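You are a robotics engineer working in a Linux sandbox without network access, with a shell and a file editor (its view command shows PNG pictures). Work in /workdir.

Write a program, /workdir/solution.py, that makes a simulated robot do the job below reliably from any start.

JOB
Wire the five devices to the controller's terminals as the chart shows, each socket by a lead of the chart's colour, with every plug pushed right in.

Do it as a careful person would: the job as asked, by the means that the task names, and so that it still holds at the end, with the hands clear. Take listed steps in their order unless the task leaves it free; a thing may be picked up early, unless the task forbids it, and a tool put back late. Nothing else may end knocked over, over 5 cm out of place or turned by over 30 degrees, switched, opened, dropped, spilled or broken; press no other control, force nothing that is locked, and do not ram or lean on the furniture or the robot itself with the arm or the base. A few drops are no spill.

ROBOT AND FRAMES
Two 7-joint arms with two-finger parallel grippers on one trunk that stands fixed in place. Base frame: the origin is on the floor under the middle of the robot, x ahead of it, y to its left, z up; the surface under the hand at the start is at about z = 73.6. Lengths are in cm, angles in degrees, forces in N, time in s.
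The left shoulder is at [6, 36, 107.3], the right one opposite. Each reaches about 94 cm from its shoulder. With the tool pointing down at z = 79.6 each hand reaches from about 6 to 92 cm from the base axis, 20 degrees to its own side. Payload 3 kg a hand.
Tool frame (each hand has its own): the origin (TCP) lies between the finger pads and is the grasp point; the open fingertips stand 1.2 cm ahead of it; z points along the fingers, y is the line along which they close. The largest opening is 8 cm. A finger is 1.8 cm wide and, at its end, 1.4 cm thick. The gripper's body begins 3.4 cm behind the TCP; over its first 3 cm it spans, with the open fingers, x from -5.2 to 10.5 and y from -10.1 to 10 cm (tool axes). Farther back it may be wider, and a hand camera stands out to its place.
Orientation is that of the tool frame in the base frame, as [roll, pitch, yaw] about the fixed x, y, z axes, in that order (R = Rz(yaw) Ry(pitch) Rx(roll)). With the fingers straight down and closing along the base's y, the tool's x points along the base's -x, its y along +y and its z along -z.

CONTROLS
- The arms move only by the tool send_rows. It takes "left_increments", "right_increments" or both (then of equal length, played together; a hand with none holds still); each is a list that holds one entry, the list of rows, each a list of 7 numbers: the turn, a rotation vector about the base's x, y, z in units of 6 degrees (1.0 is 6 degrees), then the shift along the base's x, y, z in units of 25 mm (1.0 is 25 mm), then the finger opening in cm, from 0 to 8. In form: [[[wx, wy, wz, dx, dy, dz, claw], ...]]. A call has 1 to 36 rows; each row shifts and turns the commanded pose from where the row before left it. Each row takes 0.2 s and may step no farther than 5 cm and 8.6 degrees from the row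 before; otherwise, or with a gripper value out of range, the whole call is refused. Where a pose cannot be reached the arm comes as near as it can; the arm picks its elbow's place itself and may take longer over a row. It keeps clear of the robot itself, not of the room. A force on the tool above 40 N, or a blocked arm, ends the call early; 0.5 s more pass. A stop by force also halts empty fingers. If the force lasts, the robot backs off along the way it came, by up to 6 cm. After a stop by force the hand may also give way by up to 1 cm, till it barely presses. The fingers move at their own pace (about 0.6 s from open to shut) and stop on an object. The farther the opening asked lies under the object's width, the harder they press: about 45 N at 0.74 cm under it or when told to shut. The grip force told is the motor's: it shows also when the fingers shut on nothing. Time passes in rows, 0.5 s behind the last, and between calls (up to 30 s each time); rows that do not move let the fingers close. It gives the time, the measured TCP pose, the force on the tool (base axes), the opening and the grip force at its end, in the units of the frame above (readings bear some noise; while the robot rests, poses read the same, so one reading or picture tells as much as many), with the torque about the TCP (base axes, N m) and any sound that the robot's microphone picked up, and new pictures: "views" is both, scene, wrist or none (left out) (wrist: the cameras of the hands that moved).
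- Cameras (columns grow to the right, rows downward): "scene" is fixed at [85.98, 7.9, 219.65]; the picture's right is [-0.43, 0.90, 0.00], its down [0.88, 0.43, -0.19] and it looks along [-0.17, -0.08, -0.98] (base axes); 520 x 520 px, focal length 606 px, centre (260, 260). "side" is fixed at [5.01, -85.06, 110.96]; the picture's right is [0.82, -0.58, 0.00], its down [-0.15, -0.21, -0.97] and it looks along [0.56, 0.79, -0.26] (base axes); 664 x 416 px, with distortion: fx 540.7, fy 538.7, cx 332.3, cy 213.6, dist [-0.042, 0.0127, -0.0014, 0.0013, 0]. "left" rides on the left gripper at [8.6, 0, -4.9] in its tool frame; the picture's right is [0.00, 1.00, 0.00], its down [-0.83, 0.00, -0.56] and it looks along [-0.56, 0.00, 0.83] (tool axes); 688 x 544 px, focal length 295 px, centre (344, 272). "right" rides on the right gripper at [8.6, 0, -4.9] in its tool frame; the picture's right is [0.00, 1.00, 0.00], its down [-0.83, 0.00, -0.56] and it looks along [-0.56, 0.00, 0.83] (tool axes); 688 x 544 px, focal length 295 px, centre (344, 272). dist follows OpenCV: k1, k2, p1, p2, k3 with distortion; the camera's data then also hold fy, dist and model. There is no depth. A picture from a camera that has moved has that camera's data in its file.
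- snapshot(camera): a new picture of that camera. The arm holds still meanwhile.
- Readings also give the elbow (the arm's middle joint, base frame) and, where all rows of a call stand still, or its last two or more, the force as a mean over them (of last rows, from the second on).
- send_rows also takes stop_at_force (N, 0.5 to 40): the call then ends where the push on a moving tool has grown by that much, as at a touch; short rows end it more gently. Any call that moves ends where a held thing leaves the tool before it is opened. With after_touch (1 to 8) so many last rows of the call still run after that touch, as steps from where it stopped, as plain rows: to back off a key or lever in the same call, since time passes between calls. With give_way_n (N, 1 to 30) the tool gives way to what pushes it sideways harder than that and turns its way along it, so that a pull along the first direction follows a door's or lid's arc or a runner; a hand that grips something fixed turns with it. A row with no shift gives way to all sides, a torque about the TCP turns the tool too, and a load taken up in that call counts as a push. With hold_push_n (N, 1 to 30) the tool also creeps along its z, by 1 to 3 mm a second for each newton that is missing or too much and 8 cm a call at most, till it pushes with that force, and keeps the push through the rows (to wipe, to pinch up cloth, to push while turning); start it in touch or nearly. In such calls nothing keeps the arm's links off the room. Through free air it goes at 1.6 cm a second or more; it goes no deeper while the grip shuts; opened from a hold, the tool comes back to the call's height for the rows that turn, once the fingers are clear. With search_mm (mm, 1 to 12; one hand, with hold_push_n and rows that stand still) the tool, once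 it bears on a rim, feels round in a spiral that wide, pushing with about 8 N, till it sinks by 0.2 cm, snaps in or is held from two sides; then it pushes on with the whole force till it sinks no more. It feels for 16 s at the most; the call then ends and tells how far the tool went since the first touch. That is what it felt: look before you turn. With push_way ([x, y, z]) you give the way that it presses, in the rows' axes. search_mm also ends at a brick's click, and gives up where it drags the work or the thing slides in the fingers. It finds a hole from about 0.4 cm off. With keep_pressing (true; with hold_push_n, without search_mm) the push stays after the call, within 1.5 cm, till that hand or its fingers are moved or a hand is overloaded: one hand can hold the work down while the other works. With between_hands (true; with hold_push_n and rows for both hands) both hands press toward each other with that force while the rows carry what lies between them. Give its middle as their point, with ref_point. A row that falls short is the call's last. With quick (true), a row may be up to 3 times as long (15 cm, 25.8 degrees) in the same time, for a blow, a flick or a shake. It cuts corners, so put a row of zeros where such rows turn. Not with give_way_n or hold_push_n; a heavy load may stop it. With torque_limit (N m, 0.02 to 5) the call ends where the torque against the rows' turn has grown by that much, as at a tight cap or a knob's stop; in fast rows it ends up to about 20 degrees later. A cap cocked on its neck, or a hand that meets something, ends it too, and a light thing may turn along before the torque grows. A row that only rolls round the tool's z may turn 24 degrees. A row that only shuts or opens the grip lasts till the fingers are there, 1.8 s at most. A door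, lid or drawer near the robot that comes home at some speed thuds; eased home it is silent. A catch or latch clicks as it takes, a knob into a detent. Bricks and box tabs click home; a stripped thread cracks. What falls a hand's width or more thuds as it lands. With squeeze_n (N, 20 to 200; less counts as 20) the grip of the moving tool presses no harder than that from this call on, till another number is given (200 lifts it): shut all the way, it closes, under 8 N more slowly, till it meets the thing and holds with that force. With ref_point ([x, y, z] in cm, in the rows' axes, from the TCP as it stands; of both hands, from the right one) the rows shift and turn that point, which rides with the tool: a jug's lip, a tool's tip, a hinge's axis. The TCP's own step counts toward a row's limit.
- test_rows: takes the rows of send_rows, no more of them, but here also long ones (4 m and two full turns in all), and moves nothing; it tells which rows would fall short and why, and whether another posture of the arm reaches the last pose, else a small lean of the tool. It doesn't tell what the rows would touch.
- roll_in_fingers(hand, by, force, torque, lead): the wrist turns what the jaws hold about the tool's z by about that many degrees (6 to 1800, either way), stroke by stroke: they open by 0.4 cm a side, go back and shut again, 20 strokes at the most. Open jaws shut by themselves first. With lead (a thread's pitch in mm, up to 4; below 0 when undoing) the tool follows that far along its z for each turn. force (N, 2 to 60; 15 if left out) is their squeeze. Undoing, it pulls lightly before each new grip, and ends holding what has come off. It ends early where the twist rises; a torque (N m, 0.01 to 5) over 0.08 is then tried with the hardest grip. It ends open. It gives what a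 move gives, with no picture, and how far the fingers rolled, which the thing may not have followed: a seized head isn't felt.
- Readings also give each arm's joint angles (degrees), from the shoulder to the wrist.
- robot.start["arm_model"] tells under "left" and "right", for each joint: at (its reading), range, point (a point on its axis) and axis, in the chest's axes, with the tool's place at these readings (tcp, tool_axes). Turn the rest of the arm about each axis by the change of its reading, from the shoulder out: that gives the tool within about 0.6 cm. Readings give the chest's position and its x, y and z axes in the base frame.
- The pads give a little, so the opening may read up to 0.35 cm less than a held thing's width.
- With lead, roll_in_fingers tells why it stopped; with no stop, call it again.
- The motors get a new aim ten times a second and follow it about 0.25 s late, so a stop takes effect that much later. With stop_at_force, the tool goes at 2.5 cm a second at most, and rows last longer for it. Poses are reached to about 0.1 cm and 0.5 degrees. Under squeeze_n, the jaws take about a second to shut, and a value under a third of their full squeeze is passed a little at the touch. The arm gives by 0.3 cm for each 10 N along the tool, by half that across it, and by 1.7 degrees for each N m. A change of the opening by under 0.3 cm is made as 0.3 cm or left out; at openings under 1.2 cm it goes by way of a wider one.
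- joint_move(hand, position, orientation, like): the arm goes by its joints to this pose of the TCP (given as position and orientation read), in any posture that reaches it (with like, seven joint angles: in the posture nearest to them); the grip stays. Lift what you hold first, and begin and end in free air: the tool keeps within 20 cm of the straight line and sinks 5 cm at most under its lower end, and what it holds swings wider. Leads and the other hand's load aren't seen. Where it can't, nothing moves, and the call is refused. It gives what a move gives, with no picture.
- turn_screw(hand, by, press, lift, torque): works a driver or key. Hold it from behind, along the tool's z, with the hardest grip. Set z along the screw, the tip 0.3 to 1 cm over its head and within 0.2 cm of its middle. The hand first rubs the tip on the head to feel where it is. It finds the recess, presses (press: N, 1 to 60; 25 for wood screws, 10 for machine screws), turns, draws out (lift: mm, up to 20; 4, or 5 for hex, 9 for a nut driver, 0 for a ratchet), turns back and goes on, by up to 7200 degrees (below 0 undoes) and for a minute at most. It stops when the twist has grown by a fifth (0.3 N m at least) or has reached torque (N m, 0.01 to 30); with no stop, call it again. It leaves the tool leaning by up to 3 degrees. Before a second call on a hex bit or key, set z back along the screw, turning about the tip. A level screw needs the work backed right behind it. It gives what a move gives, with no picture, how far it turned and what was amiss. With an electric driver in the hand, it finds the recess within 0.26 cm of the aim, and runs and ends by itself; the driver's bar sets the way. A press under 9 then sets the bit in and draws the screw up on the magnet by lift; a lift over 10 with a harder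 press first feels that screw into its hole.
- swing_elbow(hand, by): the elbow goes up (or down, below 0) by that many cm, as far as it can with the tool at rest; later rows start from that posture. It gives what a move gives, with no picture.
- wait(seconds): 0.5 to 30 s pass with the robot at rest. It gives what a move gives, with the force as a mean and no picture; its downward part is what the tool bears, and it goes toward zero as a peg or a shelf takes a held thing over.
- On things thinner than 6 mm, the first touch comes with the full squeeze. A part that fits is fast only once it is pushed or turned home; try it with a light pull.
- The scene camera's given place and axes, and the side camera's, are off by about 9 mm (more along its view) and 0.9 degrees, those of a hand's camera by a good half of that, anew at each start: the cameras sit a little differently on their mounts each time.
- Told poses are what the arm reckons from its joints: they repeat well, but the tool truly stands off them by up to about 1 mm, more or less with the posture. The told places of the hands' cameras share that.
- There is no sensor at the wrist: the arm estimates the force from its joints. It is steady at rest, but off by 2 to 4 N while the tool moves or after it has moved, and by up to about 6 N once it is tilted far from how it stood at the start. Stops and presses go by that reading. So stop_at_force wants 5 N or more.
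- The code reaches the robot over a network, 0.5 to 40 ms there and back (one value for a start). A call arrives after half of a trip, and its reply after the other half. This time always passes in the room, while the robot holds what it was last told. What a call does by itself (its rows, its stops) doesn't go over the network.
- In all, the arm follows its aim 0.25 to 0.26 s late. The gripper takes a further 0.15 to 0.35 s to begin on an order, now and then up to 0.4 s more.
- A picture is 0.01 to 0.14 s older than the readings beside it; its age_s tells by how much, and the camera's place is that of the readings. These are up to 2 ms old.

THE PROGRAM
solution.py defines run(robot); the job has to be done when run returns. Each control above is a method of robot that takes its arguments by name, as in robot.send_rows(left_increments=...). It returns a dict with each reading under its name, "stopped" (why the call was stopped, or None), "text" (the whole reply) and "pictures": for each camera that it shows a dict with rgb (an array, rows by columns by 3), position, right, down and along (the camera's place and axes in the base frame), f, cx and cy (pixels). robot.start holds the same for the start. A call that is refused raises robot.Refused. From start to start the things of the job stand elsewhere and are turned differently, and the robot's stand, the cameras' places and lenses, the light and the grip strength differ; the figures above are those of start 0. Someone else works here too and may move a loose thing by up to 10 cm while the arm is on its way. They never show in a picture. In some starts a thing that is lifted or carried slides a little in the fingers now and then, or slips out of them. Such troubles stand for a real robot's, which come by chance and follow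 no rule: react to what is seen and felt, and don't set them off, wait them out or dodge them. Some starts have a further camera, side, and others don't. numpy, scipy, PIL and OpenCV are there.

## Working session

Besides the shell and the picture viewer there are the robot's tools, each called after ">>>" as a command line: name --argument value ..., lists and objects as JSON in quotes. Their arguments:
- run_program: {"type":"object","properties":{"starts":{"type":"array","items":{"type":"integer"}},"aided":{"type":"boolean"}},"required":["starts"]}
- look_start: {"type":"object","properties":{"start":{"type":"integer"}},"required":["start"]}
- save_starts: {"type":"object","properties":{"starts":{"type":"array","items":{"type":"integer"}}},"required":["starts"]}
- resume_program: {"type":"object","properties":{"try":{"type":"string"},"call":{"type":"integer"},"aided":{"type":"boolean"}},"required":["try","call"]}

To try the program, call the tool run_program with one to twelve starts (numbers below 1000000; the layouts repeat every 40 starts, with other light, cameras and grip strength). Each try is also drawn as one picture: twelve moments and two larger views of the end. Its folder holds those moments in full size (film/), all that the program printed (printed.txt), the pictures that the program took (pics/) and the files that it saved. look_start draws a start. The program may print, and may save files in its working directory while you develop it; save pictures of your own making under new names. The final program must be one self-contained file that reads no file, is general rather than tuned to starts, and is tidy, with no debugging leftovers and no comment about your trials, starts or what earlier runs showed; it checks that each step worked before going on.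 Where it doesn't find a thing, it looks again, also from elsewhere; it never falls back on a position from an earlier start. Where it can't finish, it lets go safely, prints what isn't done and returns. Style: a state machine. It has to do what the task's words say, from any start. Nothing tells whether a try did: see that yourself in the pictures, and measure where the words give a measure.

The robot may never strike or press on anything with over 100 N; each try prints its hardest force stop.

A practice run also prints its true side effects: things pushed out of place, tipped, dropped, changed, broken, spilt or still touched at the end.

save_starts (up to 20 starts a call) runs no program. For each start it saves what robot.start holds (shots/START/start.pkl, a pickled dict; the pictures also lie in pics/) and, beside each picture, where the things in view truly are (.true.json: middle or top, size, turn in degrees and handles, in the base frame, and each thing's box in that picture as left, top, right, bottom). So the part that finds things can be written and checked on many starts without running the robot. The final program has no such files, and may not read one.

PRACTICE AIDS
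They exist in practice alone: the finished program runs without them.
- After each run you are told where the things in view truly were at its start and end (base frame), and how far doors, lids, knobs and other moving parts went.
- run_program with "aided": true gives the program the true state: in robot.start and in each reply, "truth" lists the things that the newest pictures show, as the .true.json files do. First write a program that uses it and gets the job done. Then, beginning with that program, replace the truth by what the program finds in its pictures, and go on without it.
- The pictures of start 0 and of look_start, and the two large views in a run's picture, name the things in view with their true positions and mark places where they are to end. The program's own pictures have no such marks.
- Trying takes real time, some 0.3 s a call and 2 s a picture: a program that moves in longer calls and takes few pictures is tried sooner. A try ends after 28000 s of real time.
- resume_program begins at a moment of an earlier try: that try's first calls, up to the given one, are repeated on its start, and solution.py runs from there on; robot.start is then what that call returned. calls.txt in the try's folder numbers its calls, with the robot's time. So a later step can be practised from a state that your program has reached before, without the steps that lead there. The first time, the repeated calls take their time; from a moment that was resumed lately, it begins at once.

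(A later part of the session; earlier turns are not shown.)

```bash
cd /workdir && ls && ls runs | tail -5 && wc -l src/*.py solution.py && cat src/p0_head.py src/p1_rig.py
```

```text
dev
pics
runs
shots
solution.py
src
start0
tmp
012_start8
013_start0
013_start13
013_start3
013_start8
   212 src/p0_head.py
   166 src/p1_rig.py
   295 src/p2_bench.py
   311 src/p3_leads.py
   215 src/p4_plan.py
   473 src/p5_job.py
  1739 solution.py
  3411 total
"""Wires five devices to a controller with ten patch leads, as its chart shows.

Lengths are in cm and angles in degrees. Most of the work is done in the bench
frame: its origin lies on the bench under the middle of the devices' front, x
points into the sockets, y to the left and z up.
"""
import itertools
import math
import re
from collections import Counter
from dataclasses import dataclass, replace
from enum import Enum, auto

import cv2
import numpy as np
from scipy import ndimage
from scipy.cluster.hierarchy import fclusterdata
from scipy.optimize import least_squares, linear_sum_assignment, minimize
from scipy.spatial import ConvexHull, cKDTree
from scipy.spatial.transform import Rotation
from scipy.special import expit

HANDS = ("left", "right")
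SIDE = {"left": 1, "right": -1}
OTHER = {"left": "right", "right": "left"}
RED, YELLOW, GREEN, BLUE = COLOURS = range(4)
COLOUR_NAMES = ("red", "yellow", "green", "blue")
HUES = np.array([0.0, 50.0, 135.0, 214.0])
HUE_SPREAD = np.array([25.0, 25.0, 40.0, 30.0])
PALEST = np.array([0.38, 0.42, 0.25, 0.32])

# The equipment, at its nominal size; its true scale is measured.
DEVICE_ROW, TERMINAL_ROW = 0, 1
TERMINAL_COLOURS = [RED] * 2 + [YELLOW] * 2 + [GREEN] * 3 + [BLUE] * 3
BENCH_AHEAD, BENCH_HEIGHT = 58.0, 74.0  # where the first look is aimed
BENCH_FRONT, BENCH_BACK, BENCH_SIDE = -23.3, 42.0, 61.0
PITCH, ROW_DEPTH, ROW_HEIGHT = 3.7, (0.0, 6.43), (3.3, 10.11)
RING_RADII, HOLE_RADIUS = (0.62, 0.95), 0.27
UNIT_BOXES = (((-0.6, 13.4), 20.5, 0.6), ((0.0, 6.4), 18.4, 5.2),
              ((1.8, 6.4), 16.5, 6.8), ((6.4, 12.9), 19.1, 12.9))  # depth, half width, top
LABEL_OFFSET, LABEL_SIZE = np.array([1.29, 0.0, 2.69]), 0.65
CHART_LEAN, CHART_HALF_WIDTH, CHART_LENGTH, CHART_NUMBERS = 30.0, 22.6, 32.8, 26.06
CHART_COLUMNS = np.add.outer(8.72 * np.arange(2, -3, -1), [1.97, -1.97]).ravel()

# A plug, as radii at distances behind the front of its barrel.
BARREL = np.array([[0.0, 0.55], [0.08, 0.618], [2.88, 0.618], [3.29, 0.4]])
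NECK = np.array([[3.2, 0.36], [4.0, 0.27]])
PLUG_RADIUS, PLUG_MIDDLE, PLUG_END, PIN_LENGTH = 0.62, 1.6, 4.0, 1.6
CABLE_RADIUS, CABLE_LENGTH = 0.2, 29.0

# How far a plug may be off a guess: ahead, left, up, in yaw, in pitch, and its outline in pixels.
LYING_SPREAD = np.array([0.6, 0.6, 0.03, 20.0, 1.0, 0.0])
PROPPED_SPREAD = np.array([0.6, 0.6, 0.15, 20.0, 4.0, 0.0])
HELD_SPREAD = np.array([0.05, 0.2, 0.0, 0.0, 0.3, 0.7])
SLIPPED_SPREAD = np.array([0.3, 0.2, 0.015, 0.0, 10.0, 0.7])
SEATED_SPREAD = np.array([0.5, 0.05, 0.0, 1.0, 0.0, 0.3])

# The robot.
ROW_TIME, ROW_TURN, ROWS_PER_CALL = 0.2, 7.5, 36
FAST, CARRYING, SLOW = 23.0, 14.0, 2.5
WIDE_OPEN = 8.0
CAMERA_ON_TOOL = np.array([8.6, 0.0, -4.9])
FINGER_CORNER = np.array([0.88, 0.0, 1.0])
FINGER_LENGTH, FINGER_HALF_WIDTH, FINGER_THICKNESS = 1.2, 0.9, 1.43
WRIST_HEIGHT, WRIST_OFFSET, ARM_LENGTH = 20.7, 8.8, 70.0
STIFFNESS = np.array([70.0, 70.0, 35.0])  # N for each cm

# The way of working.
PICK_OPENING, TUG_OPENING, NECK_OPENING = 2.0, 1.4, 0.55
HOVER, TUG_HEIGHT, TRAVEL_HEIGHT, HANGING_HEIGHT = 7.0, 2.7, 17.0, 36.0
TAIL_PLACE, TAIL_YAW = np.array([-13.0, -11.5, 0.0]), -70.0  # from its lead's device socket
STAND_OFF = (1.6, 3.2)
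ENTERED, NECK_GRIP = 0.65, 4.3  # the gap left when the pin first holds; where to push from
TOUCH_FORCE, ENTERING_FORCE, PUSH_FORCE = 10.0, 20.0, 34.0
RELAY_COST = 2.0
TRIES_PER_SOCKET = 12

DOWN = np.diag([-1.0, 1.0, -1.0])
UP = np.array([0.0, 0.0, 1.0])
INWARD = np.array([1.0, 0.0, 0.0])


# ---------------------------------------------------------------- geometry and pictures

def turn(axis, degrees):
    return Rotation.from_euler(axis, degrees, degrees=True).as_matrix()


def heading(yaw, pitch=0.0):
    yaw, pitch = math.radians(yaw), math.radians(pitch)
    level = math.cos(pitch)
    return np.array([level * math.cos(yaw), level * math.sin(yaw), math.sin(pitch)])


def facing(yaw, pitch=0.0):
    """The axes ahead, left and up of something that points this way."""
    return np.column_stack([heading(yaw, pitch), heading(yaw + 90), heading(yaw, pitch + 90)])


def tool_axes(yaw=0.0, tilt=0.0):
    """Fingers down with the camera behind them, facing `yaw`; `tilt` swings them ahead."""
    return facing(yaw, tilt) @ DOWN


def bearing(vectors):
    return np.degrees(np.arctan2(vectors[..., 1], vectors[..., 0]))


def wrap(degrees):
    return (degrees + 180.0) % 360.0 - 180.0


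def length(vectors):
    return np.linalg.norm(vectors, axis=-1)


def lattice(*ranges):
    """All combinations of the values, one to a row."""
    return np.stack(np.meshgrid(*ranges, indexing="ij"), axis=-1).reshape(-1, len(ranges))


def distance_to(others, points):
    """How far each of the points is from the nearest of the others, seen from above."""
    return cKDTree(others[:, :2]).query(points[..., :2])[0]


def thinned(points, spacing):
    return points[np.unique(np.round(points / spacing), axis=0, return_index=True)[1]]


def sample(image, pixels):
    """Bilinear values of an image at (column, row) pairs; zero outside it."""
    flat = np.asarray(pixels, np.float32).reshape(-1, 2)
    grid = np.pad(flat, ((0, 256 - len(flat) % 256), (0, 0))).reshape(-1, 256, 2)
    values = cv2.remap(image, grid, None, cv2.INTER_LINEAR).reshape((-1,) + image.shape[2:])
    return values[:len(flat)].reshape(pixels.shape[:-1] + image.shape[2:])


def chroma(rgb):
    red, green, blue = np.moveaxis(rgb, -1, 0)
    return np.stack([red - (green + blue) / 2, 0.866 * (green - blue)], axis=-1)


def nearest_colour(logs):
    return int(np.abs(wrap(bearing(chroma(logs)) - HUES)).argmin())


def colour_cover(rgb, grey):
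    """For each of the leads' colours, the share of each pixel that it covers."""
    balanced = (cv2.GaussianBlur(rgb.astype(np.float32), (0, 0), 0.6) + 10) / (grey + 10)
    tint = chroma(np.log(balanced))
    hue, purity, amount = bearing(tint), length(tint), length(chroma(np.sqrt(balanced)))
    covers = []
    for colour in COLOURS:
        alike = np.abs(wrap(hue - HUES[colour])) < HUE_SPREAD[colour]
        own = (amount * alike * np.clip(4 * purity / PALEST[colour] - 3, 0, 1)).astype(np.float32)
        full = np.maximum(cv2.dilate(own, np.ones((5, 5))), 0.5 * PALEST[colour])
        covers.append(np.clip(2 * own / full - 0.5, 0, 1))
    return np.array(covers, np.float32)


class Camera:
    """A pinhole camera with its picture; the columns of `axes` are right, down and along."""

    def __init__(self, rgb, position, axes, focal, centre):
        self.rgb, self.position, self.axes = rgb, position, axes
        self.focal, self.centre = focal, centre

    @classmethod
    def of(cls, picture):
        axes = np.column_stack([picture[key] for key in ("right", "down", "along")])
        return cls(np.ascontiguousarray(picture["rgb"], np.uint8),
                   np.array(picture["position"], float), Rotation.from_matrix(axes).as_matrix(),
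                   picture["f"], np.array([picture["cx"], picture["cy"]]) - 0.5)

    def placed(self, position, axes):
        return Camera(self.rgb, position, axes, self.focal, self.centre)

    def corrected(self, mount):
        """The camera shifted and turned on its mount, in its own axes."""
        spin = Rotation.from_rotvec(mount[3:], degrees=True).as_matrix()
        return self.placed(self.position + self.axes @ mount[:3], self.axes @ spin)

    def depth(self, points):
        return (points - self.position) @ self.axes[:, 2]

    def project(self, points):
        local = (points - self.position) @ self.axes
        return self.centre + self.focal * local[..., :2] / np.maximum(local[..., 2:], 0.1)

    def sees(self, points, margin=0.0):
        pixels = self.project(points)
        size = np.array(self.rgb.shape[1::-1]) - 1
        return np.all((pixels >= margin) & (pixels <= size - margin), axis=-1)

    def at_height(self, pixels, height):
        rays = (pixels - self.centre) / self.focal @ self.axes[:, :2].T + self.axes[:, 2]
        return self.position + rays * (height - self.position[2]) / np.minimum(rays[..., 2:], -1e-3)

    def read(self, image, points):
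        return sample(image, self.project(points))


class Solid:
    """A convex obstacle."""

    def __init__(self, corners):
        self.corners = corners
        self.faces = np.unique(ConvexHull(corners).equations.round(6), axis=0)

    def gap(self, points):
        return (points @ self.faces[:, :3].T + self.faces[:, 3]).max(axis=-1)


# ---------------------------------------------------------------- the arms

@dataclass
class Pose:
    """A pose of the tool; its yaw counts on beyond a half turn, as the wrist does."""
    place: np.ndarray
    yaw: float = 0.0
    tilt: float = 0.0

    def __post_init__(self):
        self.place = np.array(self.place, float)

    @property
    def axes(self):
        return tool_axes(self.yaw, self.tilt)

    def shifted(self, by):
        return Pose(self.place + by, self.yaw, self.tilt)

    def at_height(self, height):
        return Pose([*self.place[:2], height], self.yaw, self.tilt)

    def towards(self, other, share):
        return Pose(self.place + share * (other.place - self.place),
                    self.yaw + share * (other.yaw - self.yaw),
                    self.tilt + share * (other.tilt - self.tilt))


class Rig:
    """Moves the hands through poses of the bench frame and keeps the newest readings."""

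    def __init__(self, robot, bench):
        self.robot, self.bench = robot, bench
        self.reply = robot.start
        self.sounds = set()
        self.opening = {hand: WIDE_OPEN for hand in HANDS}
        self.yaw = {hand: 0.0 for hand in HANDS}
        self.aim = {hand: self.reading(hand) for hand in HANDS}
        self.models = robot.start["arm_model"]

    def reading(self, hand):
        """The tool's measured place and axes in the base frame."""
        axes = Rotation.from_euler("xyz", self.reply[hand + "_orientation"], degrees=True)
        return np.array(self.reply[hand + "_position"], float), axes.as_matrix()

    def tool(self, hand):
        return self.bench.from_base(*self.reading(hand))

    def as_pose(self, hand, place, axes):
        yaw = math.degrees(math.atan2(-axes[0, 1], axes[1, 1]))
        tilt = math.degrees(math.atan2(-axes[2, 0], -axes[2, 2]))
        return Pose(place, self.yaw[hand] + wrap(yaw - self.yaw[hand]), tilt)

    def pose(self, hand):
        return self.as_pose(hand, *self.tool(hand))

    def commanded(self, hand):
        return self.as_pose(hand, *self.bench.from_base(*self.aim[hand]))

    def width(self, hand):
        return self.reply[hand + "_width"]

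    def force(self, hand):
        return np.array(self.reply[hand + "_force"]) @ self.bench.axes

    def shoulder(self, hand):
        place = np.add(self.reply["chest position"], self.models[hand]["point"][1])
        return self.bench.from_base(place, np.eye(3))[0]

    def spare_turn(self, hand, pose):
        """About how much farther the wrist could turn than it does at this pose."""
        low, high = self.models[hand]["range"][-1]
        angle = SIDE[hand] * (pose.yaw - bearing(pose.place - self.shoulder(hand)))
        return min(angle - low, high - angle)

    def spare_reach(self, hand, pose):
        """How much farther the arm could stretch than it does at this pose."""
        wrist = (pose.place - self.shoulder(hand)) @ pose.axes - WRIST_HEIGHT * UP
        return ARM_LENGTH - math.hypot(length(wrist[:2]) - WRIST_OFFSET, wrist[2])

    def within_reach(self, hand, pose):
        """The pose, drawn towards the shoulder as far as is needed."""
        inward = heading(bearing(self.shoulder(hand) - pose.place))
        return pose.shifted(1.2 * max(0.0, 1.0 - self.spare_reach(hand, pose)) * inward)

    def steps(self, hand, path, speed):
        """The path from the commanded pose on, cut into one pose for each row."""
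        poses = [self.commanded(hand)]
        for goal in path:
            start = poses[-1]
            angle = math.hypot(goal.yaw - start.yaw, goal.tilt - start.tilt)
            count = math.ceil(max(length(goal.place - start.place) / (speed * ROW_TIME),
                                  angle / ROW_TURN, 1))
            poses += [start.towards(goal, (k + 1) / count) for k in range(count)]
        return poses[1:]

    def rows(self, hand, poses):
        frames = [self.aim[hand]] + [self.bench.to_base(pose.place, pose.axes) for pose in poses]
        return [[*(Rotation.from_matrix(axes @ last_axes.T).as_rotvec(degrees=True) / 6).tolist(),
                 *((place - last_place) / 2.5).tolist(), self.opening[hand]]
                for (last_place, last_axes), (place, axes) in zip(frames, frames[1:])]

    def send(self, rows, **options):
        increments = {hand + "_increments": [rows[hand]] for hand in rows}
        self.reply = self.robot.send_rows(**increments, **options)
        for heard in re.findall(r"heard:(.*)", self.reply["text"]):
            self.sounds.update(re.findall(r"\w+", heard))
        for hand in rows:
            at_rest = length(rows[hand][-1][:6]) < 1e-6
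            astray = length(self.reading(hand)[0] - self.aim[hand][0]) > 1.0
            if at_rest or astray or self.reply["stopped"]:
                self.aim[hand] = self.reading(hand)

    def move_both(self, paths, speed=FAST, settle=0, **options):
        """Takes each hand along its path; tells whether they all got to the end."""
        steps = {hand: self.steps(hand, path, speed) for hand, path in paths.items()}
        count = max(map(len, steps.values())) + settle
        for first in range(0, count, ROWS_PER_CALL):
            rows = {}
            for hand, poses in steps.items():
                part = (poses + poses[-1:] * count)[first:min(first + ROWS_PER_CALL, count)]
                rows[hand] = self.rows(hand, part)
                self.aim[hand] = self.bench.to_base(part[-1].place, part[-1].axes)
                self.yaw[hand] = part[len(part) // 2].yaw
            self.send(rows, **options)
            self.yaw = {hand: self.pose(hand).yaw for hand in HANDS}
            if self.reply["stopped"]:
                return False
        return all(self.is_at(hand, path[-1]) for hand, path in paths.items())

    def move(self, hand, *path, **options):
        return self.move_both({hand: path}, **options)

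    def nudge(self, hand, by):
        self.move(hand, self.commanded(hand).shifted(by), speed=1.5)

    def is_at(self, hand, goal):
        pose = self.pose(hand)
        return length(pose.place - goal.place) < 0.6 and abs(pose.yaw - goal.yaw) < 4.0

    def stay(self, hand, count, **options):
        self.send({hand: [[0.0] * 6 + [self.opening[hand]]] * count}, **options)

    def grip(self, hand, opening):
        self.opening[hand] = float(opening)
        self.stay(hand, 2)

    def can_reach(self, hand, *path):
        poses = self.steps(hand, path, FAST)
        stride = math.ceil(len(poses) / ROWS_PER_CALL)
        rows = self.rows(hand, poses[::-stride][::-1])
        try:
            reply = self.robot.test_rows(**{hand + "_increments": [rows]})
        except self.robot.Refused:
            return False
        return "every row is in reach" in reply["text"]

    def picture(self, hand):
        """A new picture with the camera's place as the robot tells it."""
        return Camera.of(self.robot.snapshot(camera=hand)["pictures"][hand])

    def sight(self, hand):
        place, axes = self.tool(hand)
        return Sight(self.bench, hand, self.picture(hand), place + axes @ FINGER_CORNER)
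```

```bash
cd /workdir && cat src/p2_bench.py
```

```text
# ---------------------------------------------------------------- the bench

def ring_template(row, size):
    """A socket's ring, light on dark, at `size` pixels to the nominal cm."""
    half = round(1.1 * size)
    radius = np.hypot(*np.mgrid[-half:half + 1, -half:half + 1])

    def disc(edge):
        return np.clip(edge * size - radius + 0.5, 0, 1)

    ring = disc(RING_RADII[1]) - disc(RING_RADII[0])
    if row == TERMINAL_ROW:
        ring += 0.7 * disc(HOLE_RADIUS)
    return cv2.GaussianBlur(ring.astype(np.float32), (0, 0), 0.07 * size)


def ring_images(rgb):
    """One grey picture for each row of sockets, in which that row's rings are light."""
    darkest = np.log(rgb.min(axis=2).astype(np.float32) + 25)
    return darkest, -darkest


def upright_grid(centre, yaw, half_width, half_height, size):
    across = np.arange(-round(half_width * size), round(half_width * size) + 1) / size
    upward = np.arange(-round(half_height * size), round(half_height * size) + 1) / size
    return centre + across[None, :, None] * heading(yaw + 90) + upward[:, None, None] * UP


def match_rings(camera, image, template, grid):
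    """How ring-like the picture is at the grid's inner points, and those points."""
    scores = cv2.matchTemplate(camera.read(image, grid), template, cv2.TM_CCOEFF_NORMED)
    half = len(template) // 2
    return scores, grid[half:-half, half:-half]


def peak_offset(before, peak, after):
    return 0.5 * (before - after) / min(before - 2 * peak + after, -1e-9)


def search_sockets(camera):
    """The best rough place of both socket rows in a picture, as (score, x, y, z, yaw)."""
    size = 20 / PITCH
    images = ring_images(camera.rgb)
    templates = [ring_template(row, size) for row in (DEVICE_ROW, TERMINAL_ROW)]
    best = (-1.0, 0.0, 0.0, 0.0, 0.0)
    for yaw in np.arange(-21.0, 21.1, 3.5):
        for distance in 12.0 * 1.05 ** np.arange(34):
            middle = np.append((camera.position + distance * heading(yaw))[:2], BENCH_HEIGHT)
            total = 0.0
            for row in (TERMINAL_ROW, DEVICE_ROW):
                centre = middle + ROW_DEPTH[row] * heading(yaw) + ROW_HEIGHT[row] * UP
                grid = upright_grid(centre, yaw, 50.0, 4.0, size)
                scores, points = match_rings(camera, images[row], templates[row], grid)
                total = total + cv2.dilate(np.clip(scores, 0.35, 0.8), np.ones((5, 7)))
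            span = total.shape[1] - 180
            comb = sum(total[:, 20 * k:20 * k + span] for k in range(10)) / 20
            comb = cv2.blur(comb, (5, 3))
            i, j = np.unravel_index(comb.argmax(), comb.shape)
            place = points[i, j + 90] - ROW_HEIGHT[DEVICE_ROW] * UP
            best = max(best, (float(comb[i, j]), *place, yaw))
    return best


class Bench:
    """Where the sockets are and how the hand cameras sit on their mounts."""

    def __init__(self):
        self.values = np.concatenate([[BENCH_AHEAD, 0.0, BENCH_HEIGHT, 0.0, 1.0], np.zeros(12)])
        self.sightings, self.finger_sightings = [], []
        self.solids, self.grey = [], {}

    @property
    def origin(self):
        return self.values[:3]

    @property
    def axes(self):
        return turn("z", self.values[3])

    @property
    def scale(self):
        return self.values[4]

    def socket(self, row, index):
        return self.scale * np.array([ROW_DEPTH[row], (4.5 - index) * PITCH, ROW_HEIGHT[row]])

    def from_base(self, place, axes):
        return (place - self.origin) @ self.axes, self.axes.T @ axes

    def to_base(self, place, axes):
        return self.origin + self.axes @ place, self.axes @ axes

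    def mount(self, hand):
        return self.values[5:11] if hand == "left" else self.values[11:]

    def camera(self, hand, told):
        """A hand camera, as told in the base frame, at its true place in the bench frame."""
        true = told.corrected(self.mount(hand))
        return true.placed(*self.from_base(true.position, true.axes))

    def find_ring(self, camera, images, row, index, reach):
        """The point of the socket's face at which its ring is seen, or None."""
        expected = self.socket(row, index)
        if not camera.sees(expected, 14):
            return None
        size = 20.0
        half = 1.1 * self.scale + reach
        scores, points = match_rings(camera, images[row], ring_template(row, size * self.scale),
                                     upright_grid(expected, 0.0, half, half, size))
        i, j = np.unravel_index(scores.argmax(), scores.shape)
        if scores[i, j] < 0.7 or i in (0, len(scores) - 1) or j in (0, len(scores) - 1):
            return None
        return points[i, j] + np.array([0.0, peak_offset(*scores[i, j - 1:j + 2]),
                                        peak_offset(*scores[i - 1:i + 2, j])]) / size

    def sight(self, views, reach):
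        self.sightings = []
        for hand, told in views:
            camera, images = self.camera(hand, told), ring_images(told.rgb)
            found = {(row, index): self.find_ring(camera, images, row, index, reach)
                     for row in (DEVICE_ROW, TERMINAL_ROW) for index in range(10)}
            sockets = [socket for socket, point in found.items() if point is not None]
            if len(sockets) >= 3:
                pixels = camera.project(np.array([found[socket] for socket in sockets]))
                self.sightings.append((hand, told, sockets, pixels))

    def misses(self):
        """How far, in pixels, each ring was seen from where it is reckoned to be."""
        return np.concatenate([
            self.camera(hand, told).project(np.array([self.socket(*s) for s in sockets])) - pixels
            for hand, told, sockets, pixels in self.sightings])

    def adjust(self):
        """Fits the bench's place and scale and both camera mounts to the rings seen."""
        usual = np.concatenate([[BENCH_HEIGHT, 0.0, 1.0], np.zeros(12)])
        spread = np.array([1.0, 30.0, 0.03] + ([0.5] * 3 + [0.35] * 3) * 2)

        def errors(values):
            self.values = values
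            fingers = [told.corrected(self.mount(hand)).project(FINGER_CORNER) - pixel
                       for hand, told, pixel in self.finger_sightings]
            return np.concatenate([self.misses().ravel() / 0.6, (values[2:] - usual) / spread,
                                   *fingers * 8])

        self.values = least_squares(errors, self.values, loss="soft_l1", x_scale="jac").x

    def count_from_the_left(self):
        """Shifts the rows by whole sockets until the terminals' colours are in their order."""
        circle = np.array([[0.0, math.cos(a), math.sin(a)] for a in np.arange(12) * math.pi / 6])
        seen = []
        for hand, told, sockets, _ in self.sightings:
            camera = self.camera(hand, told)
            for index in (index for row, index in sockets if row == TERMINAL_ROW):
                ring, face = (np.log(camera.read(camera.rgb, self.socket(TERMINAL_ROW, index)
                                                 + radius * circle) + 10.0) for radius in (0.8, 1.4))
                seen.append((index, nearest_colour(np.median(ring, 0) - np.median(face, 0))))
        shift = max(range(-6, 7), key=lambda by: sum(
            0 <= index + by < 10 and TERMINAL_COLOURS[index + by] == colour
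            for index, colour in seen) - 0.1 * abs(by))
        self.values[:3] += shift * PITCH * self.scale * self.axes[:, 1]

    def fit(self, views):
        """Refines the bench on (hand, camera) views; tells whether they bear it out."""
        for reach in (1.4, 1.0, 0.5):
            self.sight(views, reach)
            if not self.sightings:
                return False
            self.adjust()
            if reach > 1.0:
                self.count_from_the_left()
        sockets = {socket for _, _, seen, _ in self.sightings for socket in seen}
        return len(sockets) >= min(16, 8 * len(views)) and self.is_consistent()

    def is_consistent(self):
        return np.percentile(length(self.misses()), 90) < 1.0

    def locate(self, views):
        """Finds the unit in each view by itself; tells whether all show it at the same place."""
        found = []
        for hand, told in views:
            alone = Bench()
            alone.values[:4] = search_sockets(told)[1:]
            if alone.fit([(hand, told)]):
                found.append(alone)
        if found:
            self.values = max(found, key=lambda each: len(each.misses())).values
            self.sightings = [each.sightings[0] for each in found]
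            self.adjust()
        return len(found) == len(views) and self.is_consistent()

    def sight_fingers(self, hand, views, opening):
        """Notes where the fingertips show in views whose cameras are told in the tool's frame."""
        camera = views[0].corrected(self.mount(hand))
        slopes = np.abs([np.gradient(ndimage.gaussian_filter(np.log(view.rgb.mean(axis=2) + 20), 1))
                         for view in views])
        down, across = np.sqrt(slopes).mean(axis=0).astype(np.float32)
        shifts = lattice(*[np.arange(-8.0, 8.1, 0.25)] * 2)[:, None]
        half = opening / 2
        ends = lattice([0.0], np.outer([-1, 1], half + np.linspace(0.2, 1.2, 6)).ravel(), [0.0])
        faces = lattice([0.0], [-half, half], np.linspace(-0.6, -0.15, 6))
        scores = sum(sample(slope, camera.project(FINGER_CORNER + points) + shifts).mean(axis=1)
                     for slope, points in ((down, ends), (across, faces)))
        pixel = camera.project(FINGER_CORNER) + shifts[scores.argmax(), 0]
        self.finger_sightings.append((hand, views[0], pixel))

    def measure_grey(self, hand, told):
        camera = self.camera(hand, told)
        points = lattice(np.arange(BENCH_FRONT + 1, -2), np.arange(-BENCH_SIDE, BENCH_SIDE), [0.0])
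        self.grey[hand] = np.median(camera.read(camera.rgb, points[camera.sees(points)]), axis=0)

    def outline_unit(self):
        self.solids = [Solid(self.scale * lattice(depth, (-half, half), (0.0, top)))
                       for depth, half, top in UNIT_BOXES]

    def gap(self, points):
        """About how far the points are from the unit and the chart."""
        return np.min([solid.gap(points) for solid in self.solids], axis=0)


def inside_edge(points):
    """How far the points lie inside the bench's edges."""
    x, y = points[..., 0], points[..., 1]
    return np.min([x - BENCH_FRONT, BENCH_BACK - x, BENCH_SIDE - np.abs(y)], axis=0)


# ---------------------------------------------------------------- the chart

def on_chart(place, spots):
    """Bench points for (left, up) spots on a chart that stands at (x, y, yaw, scale)."""
    x, y, yaw, scale = place
    return np.array([x, y, 0.0]) + scale * spots @ facing(yaw, -CHART_LEAN)[:, 1:].T


def find_chart(sights):
    """The place of the chart, from its ten coloured bars."""
    bars = lattice(CHART_COLUMNS, (18.7, 21.4, 24.1))
    around = np.vstack([lattice(CHART_COLUMNS, (17.6, 25.2)),
                        lattice(np.add.outer(CHART_COLUMNS, (-1.6, 1.6)).ravel(), (19.0, 23.7))])
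    images = [(sight.camera, cv2.GaussianBlur(sight.coloured, (0, 0), 2.0)) for sight in sights]

    def match(place, shifts=np.zeros((1, 1, 3))):
        return np.mean([camera.read(image, on_chart(place, bars) + shifts).mean(axis=1)
                        - camera.read(image, on_chart(place, around) + shifts).mean(axis=1)
                        for camera, image in images], axis=0)

    shifts = lattice(np.arange(10.0, 38.0, 0.8), np.arange(-20.0, 20.0, 0.7), [0.0])[:, None]
    tries = [(match((0.0, 0.0, yaw, scale), shifts), yaw, scale)
             for yaw in range(-24, 25, 4) for scale in np.arange(0.78, 1.1, 0.035)]
    scores, yaw, scale = max(tries, key=lambda each: each[0].max())
    simplex = np.vstack([np.zeros(4), np.diag([0.5, 0.5, 2.0, -0.02])])

    def refined(foot, yaw, scale):
        guess = np.array([*foot[:2], yaw, scale])
        return minimize(lambda place: -match(place)[0], guess, method="Nelder-Mead",
                        options={"initial_simplex": guess + simplex, "xatol": 0.01}).x

    *foot, yaw, scale = refined(shifts[scores.argmax(), 0], yaw, scale)
    device = scale * (CHART_COLUMNS[0] - CHART_COLUMNS[2]) * heading(yaw + 90)[:2]
    return max((refined(foot + count * device, yaw, scale) for count in range(-2, 3)), key=match)


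def chart_stand(place):
    board = on_chart(place, lattice((-CHART_HALF_WIDTH, CHART_HALF_WIDTH), (0.0, CHART_LENGTH)))
    return Solid(np.vstack([board, board * (1, 1, 0) + 6.0 * heading(place[2])]))


def best_picture(sights, points):
    """The picture at the points, from the nearest of the sights that show the most of them."""
    camera = max((sight.camera for sight in sights), key=lambda each: (
        each.sees(points).mean(), -length(points - each.position).mean()))
    return camera.read(camera.rgb, points)


def read_chart(sights, place, bench):
    """The terminal of each device socket, or None if the chart can't be made out.

    The chart's numbers are compared with those printed on the controller's top, and the
    colour of each bar has to agree with the ring of the terminal so found.
    """
    spots = 0.09 * lattice(range(-23, 24), range(-19, 20)).reshape(47, 39, 2)
    label = bench.scale * (LABEL_OFFSET + LABEL_SIZE * spots[4:-4, 4:-4] @ np.eye(3)[[1, 0]])
    labels = [best_picture(sights, bench.socket(TERMINAL_ROW, k) + label) for k in range(10)]
    likeness, colours = [], []
    for column in CHART_COLUMNS:
        number = best_picture(sights, on_chart(place, spots + (column, CHART_NUMBERS)))
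        likeness.append([cv2.matchTemplate(number, each, cv2.TM_CCOEFF_NORMED).max()
                         for each in labels])
        bar_and_paper = lattice((column, column + 1.7), (18.8, 19.3, 23.5, 24.0)).reshape(2, 4, 2)
        bar, paper = np.log(best_picture(sights, on_chart(place, bar_and_paper)) + 10.0).mean(axis=1)
        colours.append(nearest_colour(bar - paper))
    scores = np.array(likeness) * np.equal.outer(colours, TERMINAL_COLOURS)
    sockets, terminals = linear_sum_assignment(scores, maximize=True)
    return terminals.tolist() if scores[sockets, terminals].min() > 0.6 else None
```

```bash
cd /workdir && cat src/p3_leads.py
```

```text
# ---------------------------------------------------------------- plugs and cables

@dataclass(eq=False)
class Plug:
    """A plug, placed by the middle of its barrel; its pin points along yaw and pitch."""
    colour: int
    scale: float
    middle: np.ndarray
    yaw: float
    pitch: float = 0.0

    def point(self, behind):
        """The point on the axis that lies so many nominal cm behind the barrel's front."""
        along = self.scale * (PLUG_MIDDLE - np.asarray(behind))
        return self.middle + np.multiply.outer(along, heading(self.yaw, self.pitch))

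    def moved(self, change, pivot):
        """The plug shifted ahead, left and up, and turned about a point so far behind its front."""
        yaw, pitch = self.yaw + change[3], self.pitch + change[4]
        arm = facing(yaw, pitch) @ (change[:3] + self.scale * (pivot - PLUG_MIDDLE) * INWARD)
        return replace(self, middle=self.point(pivot) + arm, yaw=yaw, pitch=pitch)

    def footprint(self):
        """Points all round the plug, pin and neck included."""
        behind = np.arange(-PIN_LENGTH, PLUG_END, 0.2)
        radii = self.scale * np.interp(behind, *np.vstack([[-0.01, 0.2], BARREL, NECK[1]]).T)
        return np.vstack([self.point(behind) + np.outer(radii, heading(self.yaw + side))
                          for side in (90, -90)])

    def hulls(self, camera):
        """The outlines of barrel and neck in a picture."""
        angles = np.arange(16) * math.pi / 8
        circle = np.column_stack([np.cos(angles), np.sin(angles)])
        circle = self.scale * circle @ facing(self.yaw, self.pitch)[:, 1:].T
        for part in (BARREL, NECK):
            rings = self.point(part[:, 0])[:, None] + part[:, 1, None, None] * circle
            pixels = camera.project(rings).reshape(-1, 2)
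            yield pixels[cv2.convexHull(pixels.astype(np.float32), returnPoints=False)[:, 0]]

    def outside(self, camera, pixels):
        """How many pixels each of `pixels` lies outside the plug's outline."""
        distances = []
        for hull in self.hulls(camera):
            edges = np.roll(hull, -1, axis=0) - hull
            normals = edges[:, ::-1] * (1, -1) / np.maximum(length(edges), 1e-9)[:, None]
            distances.append((pixels @ normals.T - np.sum(normals * hull, axis=1)).max(axis=1))
        return np.min(distances, axis=0)


@dataclass(eq=False)
class Lead:
    """What shows of a loose lead; `plug` is the end to take first, where `course` begins."""
    colour: int
    points: np.ndarray
    plug: Plug = None
    partner: Plug = None
    course: np.ndarray = None


def footprints(plugs):
    return np.reshape([plug.footprint() for plug in plugs if plug], (-1, 3))


def curl(course):
    """How far a cable turns to the left about its middle."""
    turns = wrap(np.diff(bearing(np.diff(course, axis=0))))
    return turns[len(turns) // 4:-len(turns) // 4].sum()


class Sight:
    """A hand camera's picture, sorted into the leads' colours."""

    def __init__(self, bench, hand, told, fingertips):
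        self.bench, self.camera = bench, bench.camera(hand, told)
        self.cover = colour_cover(told.rgb, bench.grey[hand])
        self.coloured = self.cover.max(axis=0)
        self.finger_row = int(self.camera.project(fingertips)[1]) - 3
        bright = told.rgb[..., :2].min(axis=2) > np.clip(1.8 * bench.grey[hand].mean(), 170, 225)
        self.glare = cv2.blur(bright.astype(np.float32), (41, 41))
        self.pixels = np.stack(np.indices(self.coloured.shape)[::-1], axis=-1)

    def ignore_ring(self, socket):
        ring = self.bench.socket(*socket) + [1.1 * heading(90, angle) for angle in range(0, 360, 15)]
        cv2.fillConvexPoly(self.coloured, self.camera.project(ring).round().astype(np.int32), 2.0)

    def around(self, plug):
        """The pixels on and about a plug that no other colour hides, and their cover."""
        corners = np.vstack(list(plug.hulls(self.camera)))
        margin = 0.35 * self.camera.focal / max(self.camera.depth(plug.middle), 5.0) + 1
        left, top = np.maximum(corners.min(axis=0) - margin, 0).astype(int)
        right, bottom = np.maximum(corners.max(axis=0) + margin + 1, 0).astype(int)
        pixels = self.pixels[top:bottom, left:right].reshape(-1, 2)
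        own = self.cover[plug.colour, top:bottom, left:right].ravel()
        hidden = self.coloured[top:bottom, left:right].ravel() > own + 0.2
        front, end = self.camera.project(plug.point([0.0, PLUG_END]))
        keep = ~hidden & ((pixels - end) @ (front - end) > 0)
        keep &= plug.outside(self.camera, pixels) < margin
        return pixels[keep], own[keep]

    def agreement(self, plug):
        """The shares of the plug's outline that its colour fills, and that it spills over."""
        pixels, own = self.around(plug)
        outside = plug.outside(self.camera, pixels)
        inner, outer = own[outside < -0.7], own[outside > 1.2]
        barrel = next(plug.hulls(self.camera)).astype(np.float32)
        area = max(len(inner), 0.55 * cv2.contourArea(barrel), 1.0)
        return inner.sum() / area, outer.sum() / max(len(outer), 1)

    def shows(self, plug):
        filled, spilt = self.agreement(plug)
        return filled > 0.85 and spilt < 0.45


def fit_plug(sights, guess, spread, pivot=PLUG_MIDDLE):
    """The plug within `spread` of the guess that fits the pictures best, and its misfit."""
    plug, change = guess, np.zeros(6)
    for softness in (2.0, 0.6) if spread[3] else (3.0, 1.5, 0.7, 0.7):
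        patches = [(sight.camera, *sight.around(plug)) for sight in sights]

        def errors(values):
            moved, growth = guess.moved(values * spread, pivot), values[5] * spread[5]
            return np.concatenate([values] + [
                expit((growth - moved.outside(camera, pixels)) / softness) - own
                for camera, pixels, own in patches])

        fit = least_squares(errors, change, ftol=1e-3, max_nfev=15)
        change = fit.x
        plug = guess.moved(change * spread, pivot)
    return plug, fit.cost


class Scene:
    """What a sight shows of the leads that lie on the bench."""

    def __init__(self, sight, seated):
        self.sight, self.camera, self.bench = sight, sight.camera, sight.bench
        self.ground = self.camera.at_height(sight.pixels, 0.4)
        near = length(self.ground - self.camera.position) < 2.0 * self.camera.position[2]
        open_view = ((inside_edge(self.ground) > 0) & near).astype(np.uint8)
        open_view[sight.finger_row:] = 0
        hulls = [self.camera.project(solid.corners) for solid in self.bench.solids]
        for hull in hulls + [hull for plug in seated for hull in plug.hulls(self.camera)]:
            cv2.fillConvexPoly(open_view, cv2.convexHull(hull.round().astype(np.int32)), 0)
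        self.open_view = open_view.astype(np.float32)
        self.plugs = [plug for colour in COLOURS for plug in self.find_plugs(colour)]
        self.cables, self.cable_colours = self.cable_points()
        self.points = np.vstack([self.cables, footprints(self.plugs)])

    def rough_plugs(self, colour):
        """Places and yaws at which the colour has about a plug's shape, the likeliest first."""
        cover = self.sight.cover[colour]
        solid = cv2.morphologyEx(cover, cv2.MORPH_CLOSE, np.ones((2, 2))) * self.open_view > 0.5
        radius = cv2.distanceTransform(solid.astype(np.uint8), cv2.DIST_L2, 5)
        thick = radius * self.camera.depth(self.ground) / self.camera.focal > 0.42
        spots = self.camera.at_height(self.sight.pixels[thick], PLUG_RADIUS * self.bench.scale)
        spots = thinned(spots, 0.2)[:1500]
        along = np.linspace(-1.2, 1.2, 5)
        template = ((0.4, along, (-0.35, 0.0, 0.35)), (0.15, (-2.7, -2.3, -1.9), [0.0]),
                    (-0.15, (2.2, 2.6), (-0.2, 0.2)), (-0.2, along, (-1.0, 1.0)),
                    (-0.1, (-2.7, -2.3), (-0.7, 0.7)))
        yaws = np.arange(-180.0, 180.0, 7.5)
        scores = 0.0
        for weight, ahead, left in template:
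            offsets = [self.bench.scale * lattice(ahead, left, [0.0]) @ facing(y).T for y in yaws]
            scores += weight * self.camera.read(cover, spots[:, None, None] + offsets).mean(axis=2)
        best = scores.max(axis=1)
        return [(spots[k], yaws[scores[k].argmax()]) for k in np.argsort(-best) if best[k] > 0.3]

    def find_plugs(self, colour):
        plugs, tried = [], []
        for spot, yaw in self.rough_plugs(colour):
            if any(length(other.point([0.6, 1.6, 2.6]) - spot).min() < 0.85 for other in tried):
                continue
            guesses = [Plug(colour, self.bench.scale, spot, yaw + flip) for flip in (0.0, 180.0)]
            plug = max((fit_plug([self.sight], guess, LYING_SPREAD)[0] for guess in guesses),
                       key=lambda each: np.subtract(*self.sight.agreement(each)))
            tried += [guesses[0], plug]
            if self.sight.shows(plug) and all(length(p.middle - plug.middle) > 0.8 for p in plugs):
                plugs.append(plug)
        return plugs

    def cable_points(self):
        """Bench points under all that is coloured and isn't one of the plugs, and their colours."""
        plugs = np.zeros(self.open_view.shape, np.uint8)
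        for hull in (hull for plug in self.plugs for hull in plug.hulls(self.camera)):
            cv2.fillConvexPoly(plugs, hull.round().astype(np.int32), 1)
        cables = self.sight.coloured * self.open_view * (1 - cv2.dilate(plugs, np.ones((5, 5))))
        cables = ndimage.binary_opening(cables > 0.5, np.ones((2, 2)))
        points = thinned(self.camera.at_height(self.sight.pixels[cables], CABLE_RADIUS), 0.1)
        return points, np.argmax([self.camera.read(each, points) for each in self.sight.cover], axis=0)

    def cable_at(self, colour, spot):
        """The middle and bearing of a single cable near the spot, or None."""
        own = self.cables[self.cable_colours == colour]
        for _ in range(2):
            near = own[length(own - spot) < 1.0]
            if len(near) < 15:
                return None
            spot = near.mean(axis=0)
        (narrow, wide), axes = np.linalg.eigh(np.cov(near[:, :2].T))
        return (spot, bearing(axes[:, 1])) if narrow < 0.2 ** 2 and wide > 0.48 ** 2 else None

    def hidden_share(self, plug, behind):
        """How much of the plug's top is covered by other colours, at these places along it."""
        others = np.delete(self.sight.cover, plug.colour, axis=0).max(axis=0)
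        return self.camera.read(others, plug.point(behind)).mean()

    def cable_start(self, plug):
        """Where the plug's cable seems to begin, on the bench, and its bearing there."""
        pixels = self.camera.project(plug.point([PLUG_END - 1.0, PLUG_END]))
        before, start = self.camera.at_height(pixels, CABLE_RADIUS)
        return start, bearing(start - before)

    def trace(self, plug, ends):
        """Follows a plug's cable by a beam search.

        Gives (cost, course) of the best way to each of the plugs in `ends` that was reached,
        and under None that of the best way of a cable's length that ends anywhere. Plugs
        that lie side by side are taken to be joined, at a high cost, even if that can't be seen.
        """
        step, unseen = 0.5, 0.2
        turns = np.array([-34.0, -18.0, -7.0, 0.0, 7.0, 18.0, 34.0])
        bare = 1 - np.maximum(self.sight.cover[plug.colour], 0.7 * self.sight.coloured)
        bare[self.camera.rgb[..., :2].min(axis=2) > 235] *= 0.4
        tolls = cv2.GaussianBlur(bare, (0, 0), 0.8) - unseen
        overhanging = (inside_edge(self.ground) < 0) & (tolls < 0) & (cv2.blur(bare, (15, 15)) > 0.4)
        tolls *= np.maximum(self.open_view, overhanging)
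        start, way = self.cable_start(plug)
        courses, ways, costs = start[None, None], np.array([way]), np.zeros(1)
        goals = [(end, *self.cable_start(end)) for end in ends if end is not plug]
        full = round(CABLE_LENGTH / step)
        found = {}
        for end, place, other in goals:
            if length(place - start) < 12.0 and abs(wrap(other - way)) < 60.0:
                bend = (start + place + 0.47 * CABLE_LENGTH * (heading(way) + heading(other))) / 2
                found[end] = 12.0, np.vstack([np.linspace(start, bend, full // 2, endpoint=False),
                                              np.linspace(bend, place, full // 2)])
        for count in range(1, round(1.3 * full)):
            parents = np.repeat(np.arange(len(ways)), len(turns))
            ways = np.add.outer(ways, turns).ravel()
            angles = np.radians(ways)
            heads = courses[parents, -1] + step * np.column_stack(
                [np.cos(angles), np.sin(angles), 0 * angles])
            costs = np.add.outer(costs, (turns / 45) ** 2).ravel()
            costs += unseen + self.camera.read(tolls, heads)
            order = np.argsort(costs)
            cells = (np.round(heads[:, :2] / 0.25) @ (1e3, 1e6) + np.round(wrap(ways) / 15))[order]
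            keep = order[np.sort(np.unique(cells, return_index=True)[1])[:700]]
            courses = np.concatenate([courses[parents[keep]], heads[keep, None]], axis=1)
            heads, ways, costs = heads[keep], ways[keep], costs[keep]
            if count == full:
                found[None] = costs[0], courses[0]
            for end, place, way in goals if count > 0.6 * full else []:
                arrived = np.flatnonzero((length(heads - place) < 0.5) & (abs(wrap(ways - way)) > 120))
                if len(arrived):
                    cost = costs[arrived[0]] + 0.5 * max(0, abs(count - full) - 0.12 * full)
                    if cost < found.get(end, (np.inf,))[0]:
                        found[end] = cost, courses[arrived[0]]
        return found

    def pair_off(self, colour, anchors):
        """Pairs off the ends of one colour: its lying plugs and the seated `anchors`.

        Gives for each end its partner, or None, and the course of its cable.
        """
        lying = [plug for plug in self.plugs if plug.colour == colour]
        traces = {end: self.trace(end, lying if end in anchors else lying + anchors)
                  for end in anchors + lying}

        def link(one, other):
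            there = traces[one].get(other, (np.inf, None))
            back = traces.get(other, {}).get(one, (np.inf, None))
            return there if there[0] <= back[0] else (back[0], back[1][::-1])

        def pairings(ends):
            if not ends:
                yield 0.0, {}
                return
            for other in [None] + ends[1:]:
                cost = link(ends[0], other)[0] if other else min(link(ends[0], None)[0], 8.0) + 2.0
                for more, pairs in pairings([end for end in ends[1:] if end is not other]):
                    yield cost + more, {**pairs, ends[0]: other, other: ends[0]}

        pairs = min(pairings(list(traces)), key=lambda each: each[0])[1]
        return {end: (pairs[end], link(end, pairs[end])[1]) for end in traces}

    def loose_leads(self, colour, loops):
        """The loose leads of a colour; `loops` holds the cable ends of those plugged in."""
        rest = np.vstack([self.cables[self.cable_colours == colour],
                          footprints(plug for plug in self.plugs if plug.colour == colour)])
        leads = []
        for plug, (partner, course) in self.pair_off(colour, []).items():
            if curl(course) > 90.0 and (partner or self.clear_of(loops, course).mean() > 0.1):
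                outline = np.vstack([course, footprints([plug, partner])])
                leads.append(Lead(colour, rest[distance_to(outline, rest) < 0.7], plug, partner, course))
        for lead in leads:
            rest = rest[distance_to(lead.points, rest) > 1.5]
        rest = thinned(rest[self.clear_of(loops, rest)], 0.3)
        if len(rest) > 1:
            groups = fclusterdata(rest, 2.5, "distance")
            leads += [Lead(colour, rest[groups == group])
                      for group, count in Counter(groups).items() if count > 25]
        return leads

    def clear_of(self, loops, points):
        """Whether no cable that hangs between these pairs of ends could show at the points."""
        rays = np.array([self.camera.at_height(self.camera.project(points), z) for z in (0, 3, 6, 9)])
        spans = length(rays[:, :, None, None] - np.reshape(loops, (-1, 2, 3))).sum(axis=3)
        return (spans > CABLE_LENGTH - 0.5).all(axis=(0, 2))
```

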